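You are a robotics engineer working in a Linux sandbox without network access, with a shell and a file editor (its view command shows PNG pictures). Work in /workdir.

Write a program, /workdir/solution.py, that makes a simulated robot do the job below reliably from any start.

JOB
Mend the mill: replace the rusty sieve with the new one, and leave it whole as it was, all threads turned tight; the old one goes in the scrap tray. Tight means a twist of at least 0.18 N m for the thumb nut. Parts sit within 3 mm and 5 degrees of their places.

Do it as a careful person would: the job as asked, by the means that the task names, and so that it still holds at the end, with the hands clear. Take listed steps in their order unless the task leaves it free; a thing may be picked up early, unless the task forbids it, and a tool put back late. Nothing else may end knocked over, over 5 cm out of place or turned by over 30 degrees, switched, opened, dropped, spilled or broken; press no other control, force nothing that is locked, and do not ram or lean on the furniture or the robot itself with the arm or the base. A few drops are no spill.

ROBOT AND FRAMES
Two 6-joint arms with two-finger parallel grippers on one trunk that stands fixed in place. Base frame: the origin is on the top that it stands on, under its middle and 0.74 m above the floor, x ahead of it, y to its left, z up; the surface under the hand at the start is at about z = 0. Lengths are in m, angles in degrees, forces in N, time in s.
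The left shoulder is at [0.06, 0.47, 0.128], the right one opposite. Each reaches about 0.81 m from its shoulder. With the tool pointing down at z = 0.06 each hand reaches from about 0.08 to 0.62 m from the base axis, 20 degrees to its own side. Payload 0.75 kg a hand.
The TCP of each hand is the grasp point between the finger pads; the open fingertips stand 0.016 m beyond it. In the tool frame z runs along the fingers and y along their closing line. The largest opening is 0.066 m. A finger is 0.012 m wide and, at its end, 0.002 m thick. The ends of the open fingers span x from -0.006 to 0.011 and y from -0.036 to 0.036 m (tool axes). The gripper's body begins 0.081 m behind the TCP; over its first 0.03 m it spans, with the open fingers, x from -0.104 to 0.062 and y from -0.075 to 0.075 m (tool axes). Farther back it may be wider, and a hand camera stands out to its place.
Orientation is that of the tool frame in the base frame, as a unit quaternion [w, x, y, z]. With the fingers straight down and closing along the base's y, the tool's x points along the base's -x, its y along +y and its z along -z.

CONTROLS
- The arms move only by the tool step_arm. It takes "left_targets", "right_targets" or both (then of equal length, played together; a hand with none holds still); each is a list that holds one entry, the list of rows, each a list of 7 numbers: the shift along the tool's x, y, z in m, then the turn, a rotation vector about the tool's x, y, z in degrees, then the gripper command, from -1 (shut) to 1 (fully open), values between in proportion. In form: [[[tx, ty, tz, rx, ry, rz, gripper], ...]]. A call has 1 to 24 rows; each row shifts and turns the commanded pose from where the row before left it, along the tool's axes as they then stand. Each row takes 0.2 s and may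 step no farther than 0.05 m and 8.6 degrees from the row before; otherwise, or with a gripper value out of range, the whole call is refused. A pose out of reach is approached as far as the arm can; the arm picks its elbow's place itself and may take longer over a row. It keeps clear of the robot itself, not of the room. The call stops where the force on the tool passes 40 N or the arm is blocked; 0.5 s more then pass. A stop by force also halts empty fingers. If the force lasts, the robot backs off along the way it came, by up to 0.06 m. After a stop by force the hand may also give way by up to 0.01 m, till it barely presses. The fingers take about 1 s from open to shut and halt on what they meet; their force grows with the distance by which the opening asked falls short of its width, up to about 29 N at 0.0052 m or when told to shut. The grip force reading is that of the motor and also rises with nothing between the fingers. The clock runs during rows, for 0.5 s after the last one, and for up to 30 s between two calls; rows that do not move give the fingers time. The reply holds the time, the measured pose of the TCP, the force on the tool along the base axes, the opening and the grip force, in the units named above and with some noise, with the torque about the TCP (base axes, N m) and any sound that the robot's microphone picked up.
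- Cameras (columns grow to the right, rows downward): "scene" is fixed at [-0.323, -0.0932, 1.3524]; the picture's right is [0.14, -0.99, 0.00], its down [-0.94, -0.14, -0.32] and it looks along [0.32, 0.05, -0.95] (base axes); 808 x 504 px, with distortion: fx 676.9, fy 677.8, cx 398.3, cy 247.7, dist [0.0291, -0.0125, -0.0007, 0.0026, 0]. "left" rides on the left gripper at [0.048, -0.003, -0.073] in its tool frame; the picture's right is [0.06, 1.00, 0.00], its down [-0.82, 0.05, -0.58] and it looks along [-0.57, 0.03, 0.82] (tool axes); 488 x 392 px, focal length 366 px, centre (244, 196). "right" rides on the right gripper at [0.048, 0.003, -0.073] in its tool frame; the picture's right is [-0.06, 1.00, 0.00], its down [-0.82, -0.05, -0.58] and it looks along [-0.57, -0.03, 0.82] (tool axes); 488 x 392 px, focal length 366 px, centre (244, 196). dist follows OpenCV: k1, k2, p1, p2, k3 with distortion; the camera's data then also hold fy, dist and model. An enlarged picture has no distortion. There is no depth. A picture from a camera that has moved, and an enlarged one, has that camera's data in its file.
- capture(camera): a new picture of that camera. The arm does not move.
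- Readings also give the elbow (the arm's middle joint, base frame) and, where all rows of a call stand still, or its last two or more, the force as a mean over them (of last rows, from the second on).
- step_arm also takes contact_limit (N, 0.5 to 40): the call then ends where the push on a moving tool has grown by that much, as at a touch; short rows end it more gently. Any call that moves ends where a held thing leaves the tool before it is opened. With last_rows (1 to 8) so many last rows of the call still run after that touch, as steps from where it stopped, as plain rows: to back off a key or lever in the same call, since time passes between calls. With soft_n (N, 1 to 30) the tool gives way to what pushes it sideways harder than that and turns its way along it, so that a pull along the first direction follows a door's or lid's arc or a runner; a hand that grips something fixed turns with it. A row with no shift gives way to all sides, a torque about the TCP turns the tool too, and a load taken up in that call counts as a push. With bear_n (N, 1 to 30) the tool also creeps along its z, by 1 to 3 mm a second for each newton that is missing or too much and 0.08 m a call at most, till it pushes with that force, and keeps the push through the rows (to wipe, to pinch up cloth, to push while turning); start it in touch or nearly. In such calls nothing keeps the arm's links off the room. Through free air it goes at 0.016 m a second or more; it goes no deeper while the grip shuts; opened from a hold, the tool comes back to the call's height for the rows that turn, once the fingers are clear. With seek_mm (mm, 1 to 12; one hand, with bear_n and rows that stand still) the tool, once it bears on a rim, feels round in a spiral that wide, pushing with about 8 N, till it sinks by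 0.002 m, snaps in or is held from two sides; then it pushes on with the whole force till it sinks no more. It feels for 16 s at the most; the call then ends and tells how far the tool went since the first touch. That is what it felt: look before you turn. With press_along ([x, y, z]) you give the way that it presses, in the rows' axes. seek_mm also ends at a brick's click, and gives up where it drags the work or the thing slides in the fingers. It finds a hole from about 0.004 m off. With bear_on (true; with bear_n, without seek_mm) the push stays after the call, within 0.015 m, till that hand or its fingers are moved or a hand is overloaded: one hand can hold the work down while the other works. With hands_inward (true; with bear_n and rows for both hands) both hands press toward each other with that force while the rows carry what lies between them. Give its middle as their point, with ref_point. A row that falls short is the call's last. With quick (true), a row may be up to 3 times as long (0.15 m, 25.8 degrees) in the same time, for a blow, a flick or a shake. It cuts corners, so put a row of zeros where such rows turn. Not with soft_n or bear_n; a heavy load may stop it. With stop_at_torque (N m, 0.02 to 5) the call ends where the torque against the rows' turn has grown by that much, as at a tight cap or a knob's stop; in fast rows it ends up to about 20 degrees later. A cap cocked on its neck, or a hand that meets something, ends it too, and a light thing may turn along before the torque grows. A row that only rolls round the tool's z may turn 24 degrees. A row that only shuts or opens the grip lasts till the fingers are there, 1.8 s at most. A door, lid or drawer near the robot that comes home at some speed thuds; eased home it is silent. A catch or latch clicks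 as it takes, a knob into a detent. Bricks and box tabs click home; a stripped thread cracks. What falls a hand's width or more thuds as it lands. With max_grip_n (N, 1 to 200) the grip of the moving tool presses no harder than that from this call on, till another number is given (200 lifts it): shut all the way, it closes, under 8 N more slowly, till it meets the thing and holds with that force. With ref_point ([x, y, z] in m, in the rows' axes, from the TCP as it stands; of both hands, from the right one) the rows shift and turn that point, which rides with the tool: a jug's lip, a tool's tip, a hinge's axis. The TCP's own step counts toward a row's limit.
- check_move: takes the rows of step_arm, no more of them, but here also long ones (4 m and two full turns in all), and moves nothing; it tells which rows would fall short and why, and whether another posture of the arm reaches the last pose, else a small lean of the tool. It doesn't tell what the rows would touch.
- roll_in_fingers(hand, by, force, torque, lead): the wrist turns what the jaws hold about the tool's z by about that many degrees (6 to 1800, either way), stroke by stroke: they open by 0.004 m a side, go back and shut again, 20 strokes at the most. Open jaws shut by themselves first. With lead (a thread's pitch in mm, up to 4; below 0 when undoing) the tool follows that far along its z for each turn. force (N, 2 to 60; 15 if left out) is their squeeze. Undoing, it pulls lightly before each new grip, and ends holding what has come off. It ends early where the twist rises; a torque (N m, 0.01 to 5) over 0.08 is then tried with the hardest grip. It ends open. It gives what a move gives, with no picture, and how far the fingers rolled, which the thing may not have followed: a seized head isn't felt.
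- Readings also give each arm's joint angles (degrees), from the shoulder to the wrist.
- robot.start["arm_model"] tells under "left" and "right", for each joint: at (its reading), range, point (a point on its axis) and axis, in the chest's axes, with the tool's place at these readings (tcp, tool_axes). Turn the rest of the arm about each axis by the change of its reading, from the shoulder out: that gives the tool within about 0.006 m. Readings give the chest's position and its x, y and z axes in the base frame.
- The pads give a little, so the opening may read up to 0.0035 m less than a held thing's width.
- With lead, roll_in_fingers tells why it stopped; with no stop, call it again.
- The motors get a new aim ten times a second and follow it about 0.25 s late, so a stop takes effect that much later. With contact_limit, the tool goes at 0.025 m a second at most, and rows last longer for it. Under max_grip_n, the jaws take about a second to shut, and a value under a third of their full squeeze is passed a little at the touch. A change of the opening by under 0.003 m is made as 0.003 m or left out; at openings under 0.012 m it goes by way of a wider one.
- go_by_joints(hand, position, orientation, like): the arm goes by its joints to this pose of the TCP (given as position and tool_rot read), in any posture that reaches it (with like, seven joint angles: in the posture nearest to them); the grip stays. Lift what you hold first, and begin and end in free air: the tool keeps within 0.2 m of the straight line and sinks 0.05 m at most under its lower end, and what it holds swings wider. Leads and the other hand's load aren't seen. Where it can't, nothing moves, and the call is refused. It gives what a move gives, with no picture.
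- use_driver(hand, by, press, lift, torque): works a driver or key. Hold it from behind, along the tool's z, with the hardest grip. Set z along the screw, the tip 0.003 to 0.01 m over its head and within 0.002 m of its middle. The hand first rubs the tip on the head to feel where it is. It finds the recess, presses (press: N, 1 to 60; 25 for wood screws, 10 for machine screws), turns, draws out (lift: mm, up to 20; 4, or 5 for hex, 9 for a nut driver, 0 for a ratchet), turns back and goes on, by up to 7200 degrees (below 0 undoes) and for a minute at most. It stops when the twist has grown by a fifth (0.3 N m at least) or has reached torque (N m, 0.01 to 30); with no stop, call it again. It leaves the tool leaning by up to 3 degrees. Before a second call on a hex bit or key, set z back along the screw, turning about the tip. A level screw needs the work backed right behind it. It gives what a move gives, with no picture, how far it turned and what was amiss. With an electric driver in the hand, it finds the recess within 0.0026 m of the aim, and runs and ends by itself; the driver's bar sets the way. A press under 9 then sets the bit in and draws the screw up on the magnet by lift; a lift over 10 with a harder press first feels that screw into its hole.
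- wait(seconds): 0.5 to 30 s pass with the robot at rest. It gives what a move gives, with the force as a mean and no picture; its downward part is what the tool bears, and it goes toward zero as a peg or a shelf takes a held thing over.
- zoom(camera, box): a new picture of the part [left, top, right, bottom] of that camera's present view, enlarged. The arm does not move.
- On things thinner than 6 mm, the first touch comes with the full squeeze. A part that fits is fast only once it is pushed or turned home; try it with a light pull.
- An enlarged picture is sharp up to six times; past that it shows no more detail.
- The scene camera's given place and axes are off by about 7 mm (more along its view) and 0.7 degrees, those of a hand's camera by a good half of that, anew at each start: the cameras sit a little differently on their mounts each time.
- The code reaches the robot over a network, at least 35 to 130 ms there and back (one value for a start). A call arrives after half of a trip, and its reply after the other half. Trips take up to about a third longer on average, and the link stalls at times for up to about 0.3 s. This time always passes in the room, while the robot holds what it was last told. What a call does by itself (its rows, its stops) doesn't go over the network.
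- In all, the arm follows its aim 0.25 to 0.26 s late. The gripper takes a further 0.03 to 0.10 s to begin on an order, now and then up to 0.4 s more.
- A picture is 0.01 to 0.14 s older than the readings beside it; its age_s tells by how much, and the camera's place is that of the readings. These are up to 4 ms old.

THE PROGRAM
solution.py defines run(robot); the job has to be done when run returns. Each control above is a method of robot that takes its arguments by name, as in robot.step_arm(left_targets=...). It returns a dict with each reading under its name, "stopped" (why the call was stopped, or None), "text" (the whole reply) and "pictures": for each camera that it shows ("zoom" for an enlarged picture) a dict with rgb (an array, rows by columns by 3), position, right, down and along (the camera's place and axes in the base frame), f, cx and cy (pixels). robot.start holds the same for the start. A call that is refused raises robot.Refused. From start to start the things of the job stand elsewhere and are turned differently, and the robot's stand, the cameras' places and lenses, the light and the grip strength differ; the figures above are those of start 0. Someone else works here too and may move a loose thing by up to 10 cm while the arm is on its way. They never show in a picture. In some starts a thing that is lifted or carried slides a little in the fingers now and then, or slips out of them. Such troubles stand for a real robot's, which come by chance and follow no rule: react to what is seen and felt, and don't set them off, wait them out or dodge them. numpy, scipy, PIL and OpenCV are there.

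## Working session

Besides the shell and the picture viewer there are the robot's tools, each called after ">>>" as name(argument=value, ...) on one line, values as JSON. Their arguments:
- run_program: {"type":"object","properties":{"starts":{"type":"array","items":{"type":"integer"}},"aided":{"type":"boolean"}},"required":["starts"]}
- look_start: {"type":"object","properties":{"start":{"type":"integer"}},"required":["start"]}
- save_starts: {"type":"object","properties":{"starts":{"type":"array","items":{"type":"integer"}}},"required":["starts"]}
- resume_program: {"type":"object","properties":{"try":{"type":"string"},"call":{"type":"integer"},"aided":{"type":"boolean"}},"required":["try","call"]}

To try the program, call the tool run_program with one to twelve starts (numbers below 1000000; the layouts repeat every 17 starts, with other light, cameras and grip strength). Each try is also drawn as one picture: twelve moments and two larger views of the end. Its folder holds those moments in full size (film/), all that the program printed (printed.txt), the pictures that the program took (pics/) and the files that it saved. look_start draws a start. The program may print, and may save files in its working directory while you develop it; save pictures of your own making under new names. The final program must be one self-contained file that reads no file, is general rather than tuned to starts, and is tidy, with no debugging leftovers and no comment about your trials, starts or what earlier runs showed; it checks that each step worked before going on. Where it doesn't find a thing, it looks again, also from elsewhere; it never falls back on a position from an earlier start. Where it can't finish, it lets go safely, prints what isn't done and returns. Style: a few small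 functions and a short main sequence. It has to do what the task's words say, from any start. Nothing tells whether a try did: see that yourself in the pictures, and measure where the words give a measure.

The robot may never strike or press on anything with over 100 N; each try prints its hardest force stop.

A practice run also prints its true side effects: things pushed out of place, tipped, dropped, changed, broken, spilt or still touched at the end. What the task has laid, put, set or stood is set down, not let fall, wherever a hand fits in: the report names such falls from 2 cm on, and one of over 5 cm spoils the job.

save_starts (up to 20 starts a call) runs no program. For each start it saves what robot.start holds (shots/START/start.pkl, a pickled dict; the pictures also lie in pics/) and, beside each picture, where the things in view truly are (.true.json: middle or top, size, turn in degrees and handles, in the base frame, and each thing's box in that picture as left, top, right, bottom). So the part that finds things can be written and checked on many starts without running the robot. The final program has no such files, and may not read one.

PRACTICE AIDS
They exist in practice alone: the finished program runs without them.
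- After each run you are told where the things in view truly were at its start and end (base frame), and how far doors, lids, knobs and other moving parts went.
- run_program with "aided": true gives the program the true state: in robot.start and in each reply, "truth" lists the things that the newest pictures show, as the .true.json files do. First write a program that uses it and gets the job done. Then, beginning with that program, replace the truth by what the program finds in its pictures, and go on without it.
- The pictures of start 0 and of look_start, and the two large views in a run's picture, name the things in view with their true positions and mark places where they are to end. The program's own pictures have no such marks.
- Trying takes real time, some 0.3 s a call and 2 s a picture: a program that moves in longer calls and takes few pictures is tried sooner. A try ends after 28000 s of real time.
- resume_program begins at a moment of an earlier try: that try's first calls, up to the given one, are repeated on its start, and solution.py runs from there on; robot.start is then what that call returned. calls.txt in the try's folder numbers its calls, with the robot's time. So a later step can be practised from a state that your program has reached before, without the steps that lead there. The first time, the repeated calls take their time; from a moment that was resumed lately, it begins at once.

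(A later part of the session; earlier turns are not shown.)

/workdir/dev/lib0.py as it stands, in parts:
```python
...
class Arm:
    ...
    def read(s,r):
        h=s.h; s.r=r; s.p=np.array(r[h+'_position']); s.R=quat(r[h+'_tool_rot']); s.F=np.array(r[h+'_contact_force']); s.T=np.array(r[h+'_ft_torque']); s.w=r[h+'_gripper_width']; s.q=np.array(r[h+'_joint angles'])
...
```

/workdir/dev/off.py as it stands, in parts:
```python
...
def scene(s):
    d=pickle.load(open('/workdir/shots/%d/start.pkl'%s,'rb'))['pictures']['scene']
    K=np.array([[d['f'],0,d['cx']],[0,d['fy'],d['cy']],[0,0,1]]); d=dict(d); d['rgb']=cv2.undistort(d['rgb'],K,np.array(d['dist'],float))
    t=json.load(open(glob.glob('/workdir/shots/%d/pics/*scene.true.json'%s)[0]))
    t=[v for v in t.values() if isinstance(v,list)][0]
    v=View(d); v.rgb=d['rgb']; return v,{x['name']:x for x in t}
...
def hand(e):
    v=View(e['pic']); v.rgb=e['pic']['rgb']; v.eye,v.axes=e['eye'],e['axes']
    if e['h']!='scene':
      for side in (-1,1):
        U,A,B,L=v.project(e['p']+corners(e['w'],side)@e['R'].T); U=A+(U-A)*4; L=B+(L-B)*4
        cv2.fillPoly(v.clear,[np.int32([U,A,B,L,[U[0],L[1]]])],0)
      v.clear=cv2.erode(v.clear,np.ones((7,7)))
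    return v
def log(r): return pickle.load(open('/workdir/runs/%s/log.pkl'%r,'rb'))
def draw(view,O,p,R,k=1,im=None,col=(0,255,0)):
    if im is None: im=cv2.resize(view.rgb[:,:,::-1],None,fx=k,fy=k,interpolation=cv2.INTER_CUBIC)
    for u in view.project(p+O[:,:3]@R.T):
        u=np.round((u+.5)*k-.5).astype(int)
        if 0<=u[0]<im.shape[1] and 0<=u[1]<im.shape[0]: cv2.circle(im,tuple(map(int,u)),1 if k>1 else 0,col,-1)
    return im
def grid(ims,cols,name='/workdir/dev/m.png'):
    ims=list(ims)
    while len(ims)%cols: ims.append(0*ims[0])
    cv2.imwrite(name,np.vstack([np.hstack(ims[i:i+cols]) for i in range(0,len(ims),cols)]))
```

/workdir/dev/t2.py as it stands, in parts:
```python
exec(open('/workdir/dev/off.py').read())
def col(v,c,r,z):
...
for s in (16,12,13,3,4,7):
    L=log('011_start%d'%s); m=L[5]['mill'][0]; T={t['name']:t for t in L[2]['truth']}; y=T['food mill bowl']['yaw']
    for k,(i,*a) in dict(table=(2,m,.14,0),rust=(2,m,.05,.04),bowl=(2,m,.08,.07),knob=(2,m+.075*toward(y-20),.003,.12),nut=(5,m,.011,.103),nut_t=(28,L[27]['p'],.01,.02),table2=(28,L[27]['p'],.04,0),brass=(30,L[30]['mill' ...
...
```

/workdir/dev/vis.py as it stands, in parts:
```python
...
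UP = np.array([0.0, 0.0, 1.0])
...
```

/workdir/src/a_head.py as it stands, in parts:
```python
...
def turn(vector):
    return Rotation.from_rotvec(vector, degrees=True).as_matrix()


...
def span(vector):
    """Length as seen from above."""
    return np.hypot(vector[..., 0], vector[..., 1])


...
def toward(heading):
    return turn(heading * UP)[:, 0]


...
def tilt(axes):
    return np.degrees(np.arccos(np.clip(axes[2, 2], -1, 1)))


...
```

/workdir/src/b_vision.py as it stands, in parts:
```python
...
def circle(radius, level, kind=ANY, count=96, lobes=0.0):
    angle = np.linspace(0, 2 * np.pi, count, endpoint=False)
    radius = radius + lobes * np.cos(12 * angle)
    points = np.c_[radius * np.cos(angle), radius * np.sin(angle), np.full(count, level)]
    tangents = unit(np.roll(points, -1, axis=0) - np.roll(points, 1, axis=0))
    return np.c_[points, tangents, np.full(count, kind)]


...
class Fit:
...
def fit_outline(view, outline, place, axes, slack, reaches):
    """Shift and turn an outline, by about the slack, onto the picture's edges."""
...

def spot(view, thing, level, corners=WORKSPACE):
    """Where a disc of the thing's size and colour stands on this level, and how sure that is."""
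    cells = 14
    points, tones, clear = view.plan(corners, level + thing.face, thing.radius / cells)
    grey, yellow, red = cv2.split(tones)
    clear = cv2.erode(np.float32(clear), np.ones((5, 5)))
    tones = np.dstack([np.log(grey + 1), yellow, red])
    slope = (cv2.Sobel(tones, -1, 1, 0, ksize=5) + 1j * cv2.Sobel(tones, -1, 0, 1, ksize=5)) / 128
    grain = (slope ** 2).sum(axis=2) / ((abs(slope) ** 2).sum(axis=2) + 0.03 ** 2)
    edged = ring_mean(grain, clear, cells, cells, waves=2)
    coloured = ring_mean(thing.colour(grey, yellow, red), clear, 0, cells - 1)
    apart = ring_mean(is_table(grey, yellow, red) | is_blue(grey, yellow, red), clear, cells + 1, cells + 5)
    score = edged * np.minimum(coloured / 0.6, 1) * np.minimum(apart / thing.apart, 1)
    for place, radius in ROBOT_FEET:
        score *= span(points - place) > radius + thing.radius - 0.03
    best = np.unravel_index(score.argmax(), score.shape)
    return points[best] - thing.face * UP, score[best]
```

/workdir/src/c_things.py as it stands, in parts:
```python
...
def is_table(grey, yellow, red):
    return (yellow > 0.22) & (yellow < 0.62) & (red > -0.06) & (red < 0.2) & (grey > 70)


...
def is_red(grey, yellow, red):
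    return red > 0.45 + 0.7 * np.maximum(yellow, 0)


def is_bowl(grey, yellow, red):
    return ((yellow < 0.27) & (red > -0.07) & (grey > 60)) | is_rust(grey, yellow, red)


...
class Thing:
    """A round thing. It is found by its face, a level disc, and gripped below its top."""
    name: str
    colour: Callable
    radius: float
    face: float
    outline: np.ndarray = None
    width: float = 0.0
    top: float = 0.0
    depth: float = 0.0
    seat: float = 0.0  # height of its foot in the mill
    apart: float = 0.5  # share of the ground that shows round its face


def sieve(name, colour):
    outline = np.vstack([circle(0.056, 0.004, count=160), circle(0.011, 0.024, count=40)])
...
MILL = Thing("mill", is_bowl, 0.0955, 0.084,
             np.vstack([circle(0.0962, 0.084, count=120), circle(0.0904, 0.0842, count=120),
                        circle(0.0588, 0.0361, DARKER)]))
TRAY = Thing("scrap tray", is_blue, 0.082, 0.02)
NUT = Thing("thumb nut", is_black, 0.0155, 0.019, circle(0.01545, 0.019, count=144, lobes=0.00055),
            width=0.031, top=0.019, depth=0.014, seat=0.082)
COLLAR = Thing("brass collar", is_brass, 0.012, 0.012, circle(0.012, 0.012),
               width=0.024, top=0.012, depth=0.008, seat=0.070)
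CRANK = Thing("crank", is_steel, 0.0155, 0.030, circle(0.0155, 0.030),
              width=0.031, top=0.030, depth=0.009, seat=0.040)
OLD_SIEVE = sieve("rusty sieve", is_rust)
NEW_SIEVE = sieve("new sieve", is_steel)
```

View /workdir/dev/m.png

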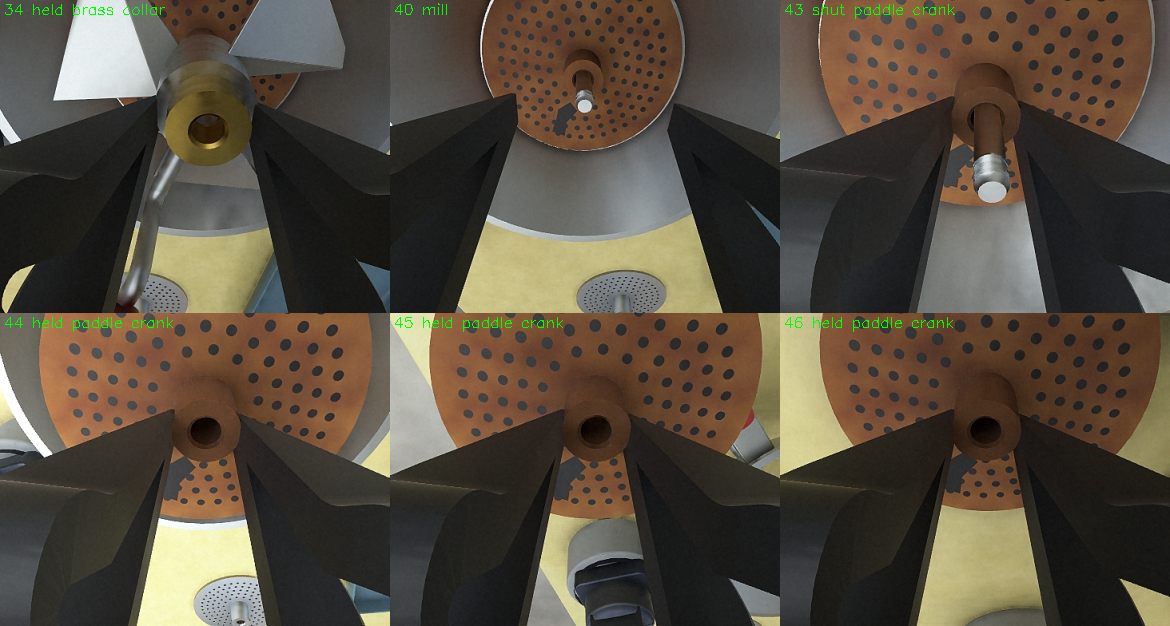

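```bash
cd /workdir; python3 - <<'E'
s=open('src/b_vision.py').read()
s=s.replace('''def spot(view, thing, level, corners=WORKSPACE):
    """Where a disc of the thing's size and colour stands on this level, and how sure that is."""''','''def likely_places(view, thing, level, corners):
    """Where discs of the thing's size and colour stand on this level, the likeliest first."""''')
i=s.index("    best = np.unravel_index(score.argmax(), score.shape)\n    return points[best]")
s=s[:i]+'''    for _ in range(3):
        best = np.unravel_index(score.argmax(), score.shape)
        if score[best] > 0.3:
            yield points[best] - thing.face * UP
        score *= span(points - points[best]) > thing.radius


def fit_thing(view, thing, place, axes=np.eye(3), rise=0.001, lean=0.5):
    """The best fit of the thing near this pose; rise and lean say how far off those may be."""
    pixel = np.linalg.norm(place + thing.face * UP - view.eye) / view.f
    reach = np.clip((0.002 + 0.06 * thing.radius) / pixel, 3, 30)
    slack = np.array([0.004, 0.004, rise, lean, lean, 5.0 * (len(thing.yaws) > 1)])
    reaches = np.round(np.geomspace(reach, 2, 5))
    nudges = [0 * UP] + [0.003 * toward(way) for way in range(0, 360, 90)]
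    return max((fit_outline(view, thing.outline, place + nudge, axes @ turn(yaw * UP), slack, reaches)
                for nudge in nudges for yaw in thing.yaws), key=lambda fit: fit.quality)


def find_in(view, thing, level, corners=WORKSPACE, **slack):
    """The thing, wherever it stands on this level in the picture, or None."""
    for place in likely_places(view, thing, level, corners):
        if thing.outline is None:
            return Fit(place, np.eye(3), 1.0, 1.0)
        fit = fit_thing(view, thing, place, **slack)
        if fit.quality > thing.quality:
            return fit
    return None


'''
open('src/b_vision.py','w').write(s)
s=open('src/c_things.py').read()
s=s.replace("round its face\n","round its face\n    yaws: tuple = (0,)\n    quality: float = 0.5\n")
s=s.replace("depth=0.014, seat=0.082)","depth=0.014, seat=0.082, yaws=(0, 10, 20))")
open('src/c_things.py','w').write(s)
E
cat > dev/t3.py <<'E'
exec(open('/workdir/dev/off.py').read())
import time
def two(view,thing,level,tr):
    o=thing.name[-5:]
    for p in likely_places(view,thing,level,WORKSPACE):
        f=fit_thing(view,thing,p,rise=0.01,lean=2); o+=' %s%.2f'%('*' if span(f.place-tr)<0.05 else '',f.quality)
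    return '%-24s'%o
t0=time.time()
for s in range(17):
    v,T=scene(s); g=lambda n:np.array(T[n]['centre'])
    m=g('rusty sieve') if 'rusty sieve' in T else g('thumb nut')
    print(s,two(v,MILL,0,m),two(v,NEW_SIEVE,0,g('new sieve')))
print(time.time()-t0); ims=[]
for s in (16,12,13,3,4,7):
    L=log('011_start%d'%s)
    print(s,*[two(hand(L[i]),th,0,tr) for th,i,tr in ((MILL,2,L[2]['mill'][0]),(MILL,3,L[3]['mill'][0]),(NUT,29,L[27]['p']),(NUT,28,L[27]['p']),(NEW_SIEVE,63,L[66]['p']))])
    for th,i,h in ((NUT,23,.017),(NUT,24,.017),(NUT,25,.017),(NUT,26,.017),(COLLAR,35,.015),(CRANK,35,.045),(NEW_SIEVE,68,.024),(NEW_SIEVE,70,.024),(NEW_SIEVE,72,.024),(OLD_SIEVE,57,.022)):
        e=L[i]; v=hand(e); f=fit_thing(v,th,e['p']-h*UP+0.003*e['R'][:,0],rise=0.003,lean=3)
        print('   ',th.name[-5:],i,e['R'].T@(f.place-e['p'])*1e3,'%.1f q %.2f seen %.2f'%(tilt(f.axes),f.quality,f.seen),end=';' if i not in (26,35,57) else '\n')
        if s in (16,13) and i in (24,26,35,70,57): ims.append(draw(v,th.outline,f.place,f.axes))
print(time.time()-t0); grid(ims,4)
E
python3 dev/t3.py
```

```text
0 mill *0.71 0.21 0.20     sieve *0.86 0.35 0.43   
1 mill *0.25 0.21          sieve *0.84 0.25        
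2 mill *0.92 0.15 0.17     sieve *0.90 0.37        
3 mill *0.88 0.15 0.16     sieve *0.87 0.35 0.28   
4 mill *0.93 0.20          sieve *0.77 0.43        
5 mill *0.93 0.24          sieve *0.93 0.47 0.21   
6 mill *0.94 0.16          sieve *0.90 0.52 0.17   
7 mill *0.83 0.25 0.13     sieve *0.81 0.33 0.20   
8 mill *0.77 0.12          sieve *0.93 0.49 0.29   
9 mill *0.51 0.19          sieve *0.89 0.41        
10 mill *0.94 0.17          sieve *0.78 0.45 0.32   
11 mill *0.93 0.27 0.12     sieve *0.84 0.27 0.35   
12 mill *0.94 0.15 0.15     sieve *0.92 0.48 0.27   
13 mill *0.99 0.18 0.22     sieve *0.90 0.50 0.25   
14 mill *0.82 0.14 0.17     sieve *0.88 0.46 0.32   
15 mill *0.74 0.18 0.19     sieve *0.66             
16 mill *0.95 0.17 0.19     sieve *0.89 0.32        
2.5764987468719482
16 mill *0.88               mill *0.59               b nut *1.00              b nut *1.00              sieve *0.83             
    b nut 23 [ 2.95 -0.01 12.87] 0.5 q 0.94 seen 0.58;    b nut 24 [ 2.69 -0.02 12.99] 0.5 q 0.95 seen 0.58;    b nut 25 [ 2.49  0.06 13.35] 1.5 q 1.00 seen 0.58;    b nut 26 [ 2.75  0.07 13.11] 1.8 q 1.00 seen 0.58
    ollar 35 [ 2.6   0.23 13.06] 1.1 q 0.41 seen 0.81
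    crank 35 [ 0.63  0.88 45.22] 0.4 q 0.51 seen 0.66
    sieve 68 [ 3.4  -0.06 21.78] 1.8 q 0.85 seen 0.42;    sieve 70 [ 2.91 -0.17 21.46] 1.3 q 0.85 seen 0.42;    sieve 72 [ 3.89 -0.1  19.96] 1.0 q 0.69 seen 0.41;    sieve 57 [ 2.65 -0.15 19.5 ] 0.8 q 0.82 seen 0.42
12 mill *0.90               mill *0.87               b nut *1.00              b nut *1.00              sieve *0.29             
    b nut 23 [ 5.29 -0.25 15.18] 0.5 q 0.99 seen 0.57;    b nut 24 [ 4.5  -0.17 15.27] 1.2 q 0.96 seen 0.57;    b nut 25 [ 4.6  -0.09 15.3 ] 1.2 q 0.99 seen 0.58;    b nut 26 [ 4.57 -0.13 15.31] 0.7 q 0.98 seen 0.58
    ollar 35 [ 5.02  0.33 12.78] 1.9 q 0.98 seen 0.84
    crank 35 [ 7.29  1.58 43.63] 2.9 q 0.59 seen 0.72
    sieve 68 [10.14 -4.59 23.02] 0.6 q 0.06 seen 0.24;    sieve 70 [ 7.58 -2.75 24.21] 1.2 q 0.24 seen 0.21;    sieve 72 [ 5.59  0.51 23.88] 0.1 q 0.06 seen 0.25;    sieve 57 [ 3.48  0.05 22.37] 0.1 q 0.16 seen 0.25
13 mill *0.87               mill *0.79               b nut *1.00              b nut *1.00              sieve *0.82 0.25        
    b nut 23 [ 4.44 -0.14 11.02] 0.7 q 0.94 seen 0.56;    b nut 24 [ 4.08 -0.16 11.38] 0.9 q 0.94 seen 0.54;    b nut 25 [ 4.38 -0.13 11.17] 0.4 q 1.00 seen 0.53;    b nut 26 [ 4.65 -0.12 10.92] 1.6 q 1.00 seen 0.53
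    ollar 35 [ 4.26  0.31 11.57] 1.2 q 0.91 seen 0.84
    crank 35 [-3.48  1.16 43.81] 2.2 q 0.49 seen 0.68
    sieve 68 [ 7.62 -0.13 23.01] 1.7 q 0.79 seen 0.39;    sieve 70 [ 7.95 -0.14 22.81] 2.6 q 0.72 seen 0.37;    sieve 72 [ 8.98  0.01 19.98] 0.8 q 0.59 seen 0.32;    sieve 57 [ 6.38  0.   20.34] 3.3 q 0.84 seen 0.35
3 mill 0.16                mill *0.81               b nut *1.00              b nut *1.00              sieve *0.85 0.68        
    b nut 23 [ 4.82 -0.02 14.25] 0.8 q 0.99 seen 0.60;    b nut 24 [ 4.94 -0.03 14.19] 1.1 q 0.97 seen 0.60;    b nut 25 [ 4.85  0.04 14.44] 0.1 q 0.98 seen 0.60;    b nut 26 [ 4.97  0.04 14.32] 1.1 q 0.98 seen 0.60
    ollar 35 [ 4.12 -0.   13.3 ] 1.3 q 0.90 seen 0.83
    crank 35 [ 6.69  0.08 44.44] 4.1 q 0.48 seen 0.72
    sieve 68 [ 7.74  0.12 20.99] 0.8 q 0.69 seen 0.34;    sieve 70 [ 9.19 -0.19 25.11] 1.6 q 0.80 seen 0.35;    sieve 72 [ 9.31 -0.2  24.9 ] 1.8 q 0.81 seen 0.35;    sieve 57 [ 4.12 -3.45 20.94] 1.5 q 0.17 seen 0.20
4 mill *0.44               mill *0.59               b nut *1.00              b nut *1.00              sieve *0.88             
    b nut 23 [ 4.74 -0.21 12.57] 0.5 q 0.97 seen 0.60;    b nut 24 [ 4.58 -0.17 12.75] 1.4 q 0.99 seen 0.60;    b nut 25 [ 4.45 -0.19 12.88] 0.8 q 0.98 seen 0.60;    b nut 26 [ 4.72 -0.13 12.69] 2.0 q 0.98 seen 0.60
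    ollar 35 [ 4.25  0.06 13.98] 2.3 q 0.95 seen 0.84
    crank 35 [ 4.28  1.42 42.89] 0.4 q 0.51 seen 0.70
    sieve 68 [ 7.76  0.33 21.36] 0.4 q 0.74 seen 0.43;    sieve 70 [ 7.99 -0.1  21.38] 1.1 q 0.77 seen 0.43;    sieve 72 [ 8.02 -0.09 21.35] 0.6 q 0.78 seen 0.43;    sieve 57 [ 6.74 -5.28 21.74] 0.3 q 0.19 seen 0.29
7 mill *0.48               mill *0.82               b nut *1.00              b nut *1.00              sieve *0.87             
    b nut 23 [ 6.03  0.03 14.47] 0.7 q 0.95 seen 0.61;    b nut 24 [ 5.99  0.03 14.56] 0.5 q 0.97 seen 0.61;    b nut 25 [ 6.03  0.08 14.65] 1.1 q 0.98 seen 0.61;    b nut 26 [ 6.1   0.07 14.59] 1.3 q 0.99 seen 0.61
    ollar 35 [ 4.99  0.58 13.65] 0.8 q 0.31 seen 0.83
    crank 35 [ 3.75  0.41 44.21] 1.5 q 0.53 seen 0.71
    sieve 68 [ 4.15 -0.59 22.9 ] 0.1 q 0.70 seen 0.39;    sieve 70 [ 4.1  -0.24 22.83] 1.6 q 0.78 seen 0.39;    sieve 72 [ 4.14 -0.3  22.8 ] 0.7 q 0.78 seen 0.38;    sieve 57 [-2.44  0.64 22.66] 0.2 q 0.22 seen 0.34
10.63994312286377
```

```bash
cd /workdir; cat > dev/t4.py <<'E'
exec(open('/workdir/dev/off.py').read())
ims=[]
for s in (3,4,7):
    L=log('011_start%d'%s); v=hand(L[2]); im=None
    for p in likely_places(v,MILL,0,WORKSPACE):
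        im=draw(v,MILL.outline[:120],p,np.eye(3),im=im,col=(0,0,255)); f=fit_thing(v,MILL,p,rise=0.01,lean=2); im=draw(v,MILL.outline,f.place,f.axes,im=im)
    ims.append(im)
    m=np.dstack([is_bowl(*cv2.split(v.tones)),is_table(*cv2.split(v.tones)),is_red(*cv2.split(v.tones))]); ims.append(np.uint8(m*255))
grid([ims[i] for i in (0,2,4,1,3,5)],3)
for s in (16,12,13,3,4,7):
    L=log('011_start%d'%s); o=[]
    for i,th,z in ((4,NUT,.082),(5,NUT,.082),(6,NUT,.082),(7,NUT,.0826),(20,NUT,.0895),(30,COLLAR,.07)):
        v=hand(L[i]); m=fit_thing(v,MILL,L[i]['mill'][0]+0.0035*UP,rise=0.003); c=m.place+m.axes[:,2]*z; f=fit_thing(v,th,c,rise=0.003)
        o.append('%s %.2f %.2f z%.1f'%(np.round(L[i]['R'].T@(f.place-c)*1e3,1),m.quality,f.quality,m.place[2]*1e3))
    print(s,*o)
def scan(v,f,rs,zs):
    S=[]
    for r in rs:
        for z in zs:
            g=fit_outline(v,circle(r,z),f.place,f.axes,np.array([.0002,.0002,1e-5,.01,.01,.01]),(2,2)); S.append((round(g.quality,2),round(r*1e3,2),round(z*1e3,1)))
    print(*[tuple(map(float,x)) for x in sorted(S)[::-1][:5]])
for s in (16,4,7):
    L=log('011_start%d'%s); v=hand(L[64]); f=find_in(v,NEW_SIEVE,0,rise=.003); print(f.place*1e3)
    scan(v,f,np.arange(.0095,.012,.0002),np.arange(.021,.027,.001)); scan(v,f,np.arange(.004,.007,.0002),np.arange(.021,.027,.001))
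L=log('011_start16')
for i in (38,39,88):
    v=hand(L[i]); f=find_in(v,CRANK,0,rise=.003); print(f)
    if f: scan(v,f,np.arange(.013,.018,.0002),[.03]); scan(v,f,np.arange(.004,.007,.0002),[.029,.03])
E
python3 dev/t4.py
```

```text
16 [ 2.2  0.  -4.3] 0.79 0.81 z2.8 [ 2.3 -0.3 -4.1] 0.83 0.89 z2.1 [ 1.7  0.2 -3.3] 0.70 0.84 z1.8 [ 1.6  0.2 -2.7] 0.72 0.93 z1.6 [ 1.6 -0.1 -3. ] 0.67 0.88 z2.1 [-1.  -0.1  1.2] 0.71 0.82 z1.5
12 [ 2.9 -0.4 -4.8] 0.85 0.87 z3.6 [ 2.8 -0.1 -4.3] 0.84 0.90 z2.4 [ 1.8  0.  -3.7] 0.70 0.89 z1.7 [ 1.7 -0.1 -2.7] 0.72 0.89 z2.1 [ 1.9 -0.  -3.1] 0.72 0.90 z2.3 [ 0.1 -0.5  0.1] 0.85 0.95 z2.0
13 [ 2.9 -0.5 -4.9] 0.83 0.88 z2.3 [ 2.9 -0.3 -4.4] 0.84 0.91 z2.3 [ 2.2 -0.2 -3.9] 0.64 0.90 z1.6 [ 2.  -0.3 -3. ] 0.73 0.90 z1.7 [ 1.9 -0.4 -3.4] 0.66 0.91 z1.9 [-0.4 -0.2  0.5] 0.76 0.95 z2.0
3 [ 3.  -0.1 -4.1] 0.84 0.81 z2.4 [ 2.3  0.1 -3.4] 0.78 0.85 z1.6 [ 1.7  0.1 -2.7] 0.72 0.83 z1.3 [ 1.8  0.2 -2.3] 0.65 0.90 z1.0 [ 1.9 -0.1 -2.6] 0.68 0.92 z1.2 [-0.4 -0.2  1.3] 0.84 0.79 z1.2
4 [ 2.6 -0.3 -4.5] 0.87 0.90 z2.7 [ 2.3 -0.2 -4.1] 0.83 0.93 z1.9 [ 1.5 -0.1 -3.3] 0.69 0.85 z1.6 [ 1.6 -0.1 -2.4] 0.68 0.92 z1.7 [ 1.2 -0.3 -2.9] 0.69 0.85 z2.3 [-0.5 -0.2  0.7] 0.78 0.93 z1.9
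7 [ 2.3 -0.  -4.1] 0.83 0.91 z3.7 [ 2.7 -0.1 -4.3] 0.82 0.87 z1.9 [ 2.2 -0.1 -3.4] 0.72 0.88 z0.9 [ 1.7  0.1 -2.6] 0.69 0.88 z1.3 [ 1.5  0.  -3. ] 0.67 0.88 z1.6 [-0.1 -0.5  0.6] 0.86 0.89 z1.3
[  70.83 -264.8     2.11]
(0.46, 10.3, 25.0) (0.45, 10.5, 25.0) (0.42, 10.3, 26.0) (0.41, 10.5, 26.0) (0.41, 10.3, 24.0)
(0.93, 4.8, 23.0) (0.9, 5.6, 25.0) (0.9, 5.6, 24.0) (0.89, 5.6, 26.0) (0.89, 5.4, 25.0)
[  18.06 -238.47    1.04]
(0.93, 10.5, 25.0) (0.91, 10.3, 25.0) (0.68, 10.7, 25.0) (0.51, 11.1, 26.0) (0.51, 10.1, 25.0)
(0.93, 5.6, 25.0) (0.9, 4.4, 24.0) (0.89, 4.6, 24.0) (0.85, 5.4, 25.0) (0.83, 4.6, 23.0)
[  20.13 -232.79    2.37]
(0.51, 10.3, 25.0) (0.49, 10.5, 25.0) (0.47, 10.5, 26.0) (0.47, 10.3, 24.0) (0.45, 10.7, 25.0)
(0.96, 5.6, 24.0) (0.95, 5.6, 25.0) (0.94, 5.6, 26.0) (0.89, 5.4, 25.0) (0.85, 5.4, 26.0)
Fit(place=array([0.29, 0.34, 0.01]), axes=array([[ 1.,  0.,  0.],
       [ 0.,  1., -0.],
       [-0.,  0.,  1.]]), quality=np.float64(0.9166666666666666), seen=np.float64(1.0))
(0.92, 15.4, 30.0) (0.91, 15.6, 30.0) (0.4, 15.8, 30.0) (0.34, 15.2, 30.0) (0.11, 17.8, 30.0)
(0.96, 5.4, 29.0) (0.95, 5.4, 30.0) (0.81, 4.6, 29.0) (0.71, 5.2, 30.0) (0.6, 4.2, 30.0)
Fit(place=array([0.29, 0.34, 0.01]), axes=array([[ 1., -0.,  0.],
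       [-0.,  1.,  0.],
       [-0., -0.,  1.]]), quality=np.float64(0.9270833333333334), seen=np.float64(1.0))
(0.92, 15.6, 30.0) (0.92, 15.4, 30.0) (0.77, 15.8, 30.0) (0.55, 15.2, 30.0) (0.15, 16.0, 30.0)
(0.7, 5.0, 30.0) (0.69, 4.4, 29.0) (0.68, 4.4, 30.0) (0.67, 5.0, 29.0) (0.67, 4.8, 30.0)
Fit(place=array([0.29, 0.34, 0.  ]), axes=array([[ 1.,  0.,  0.],
       [ 0.,  1., -0.],
       [-0.,  0.,  1.]]), quality=np.float64(0.9270833333333334), seen=np.float64(1.0))
(0.86, 15.6, 30.0) (0.82, 15.4, 30.0) (0.34, 15.2, 30.0) (0.33, 15.8, 30.0) (0.15, 17.8, 30.0)
(0.88, 5.4, 29.0) (0.86, 5.4, 30.0) (0.82, 4.4, 29.0) (0.77, 4.4, 30.0) (0.68, 4.6, 29.0)
```

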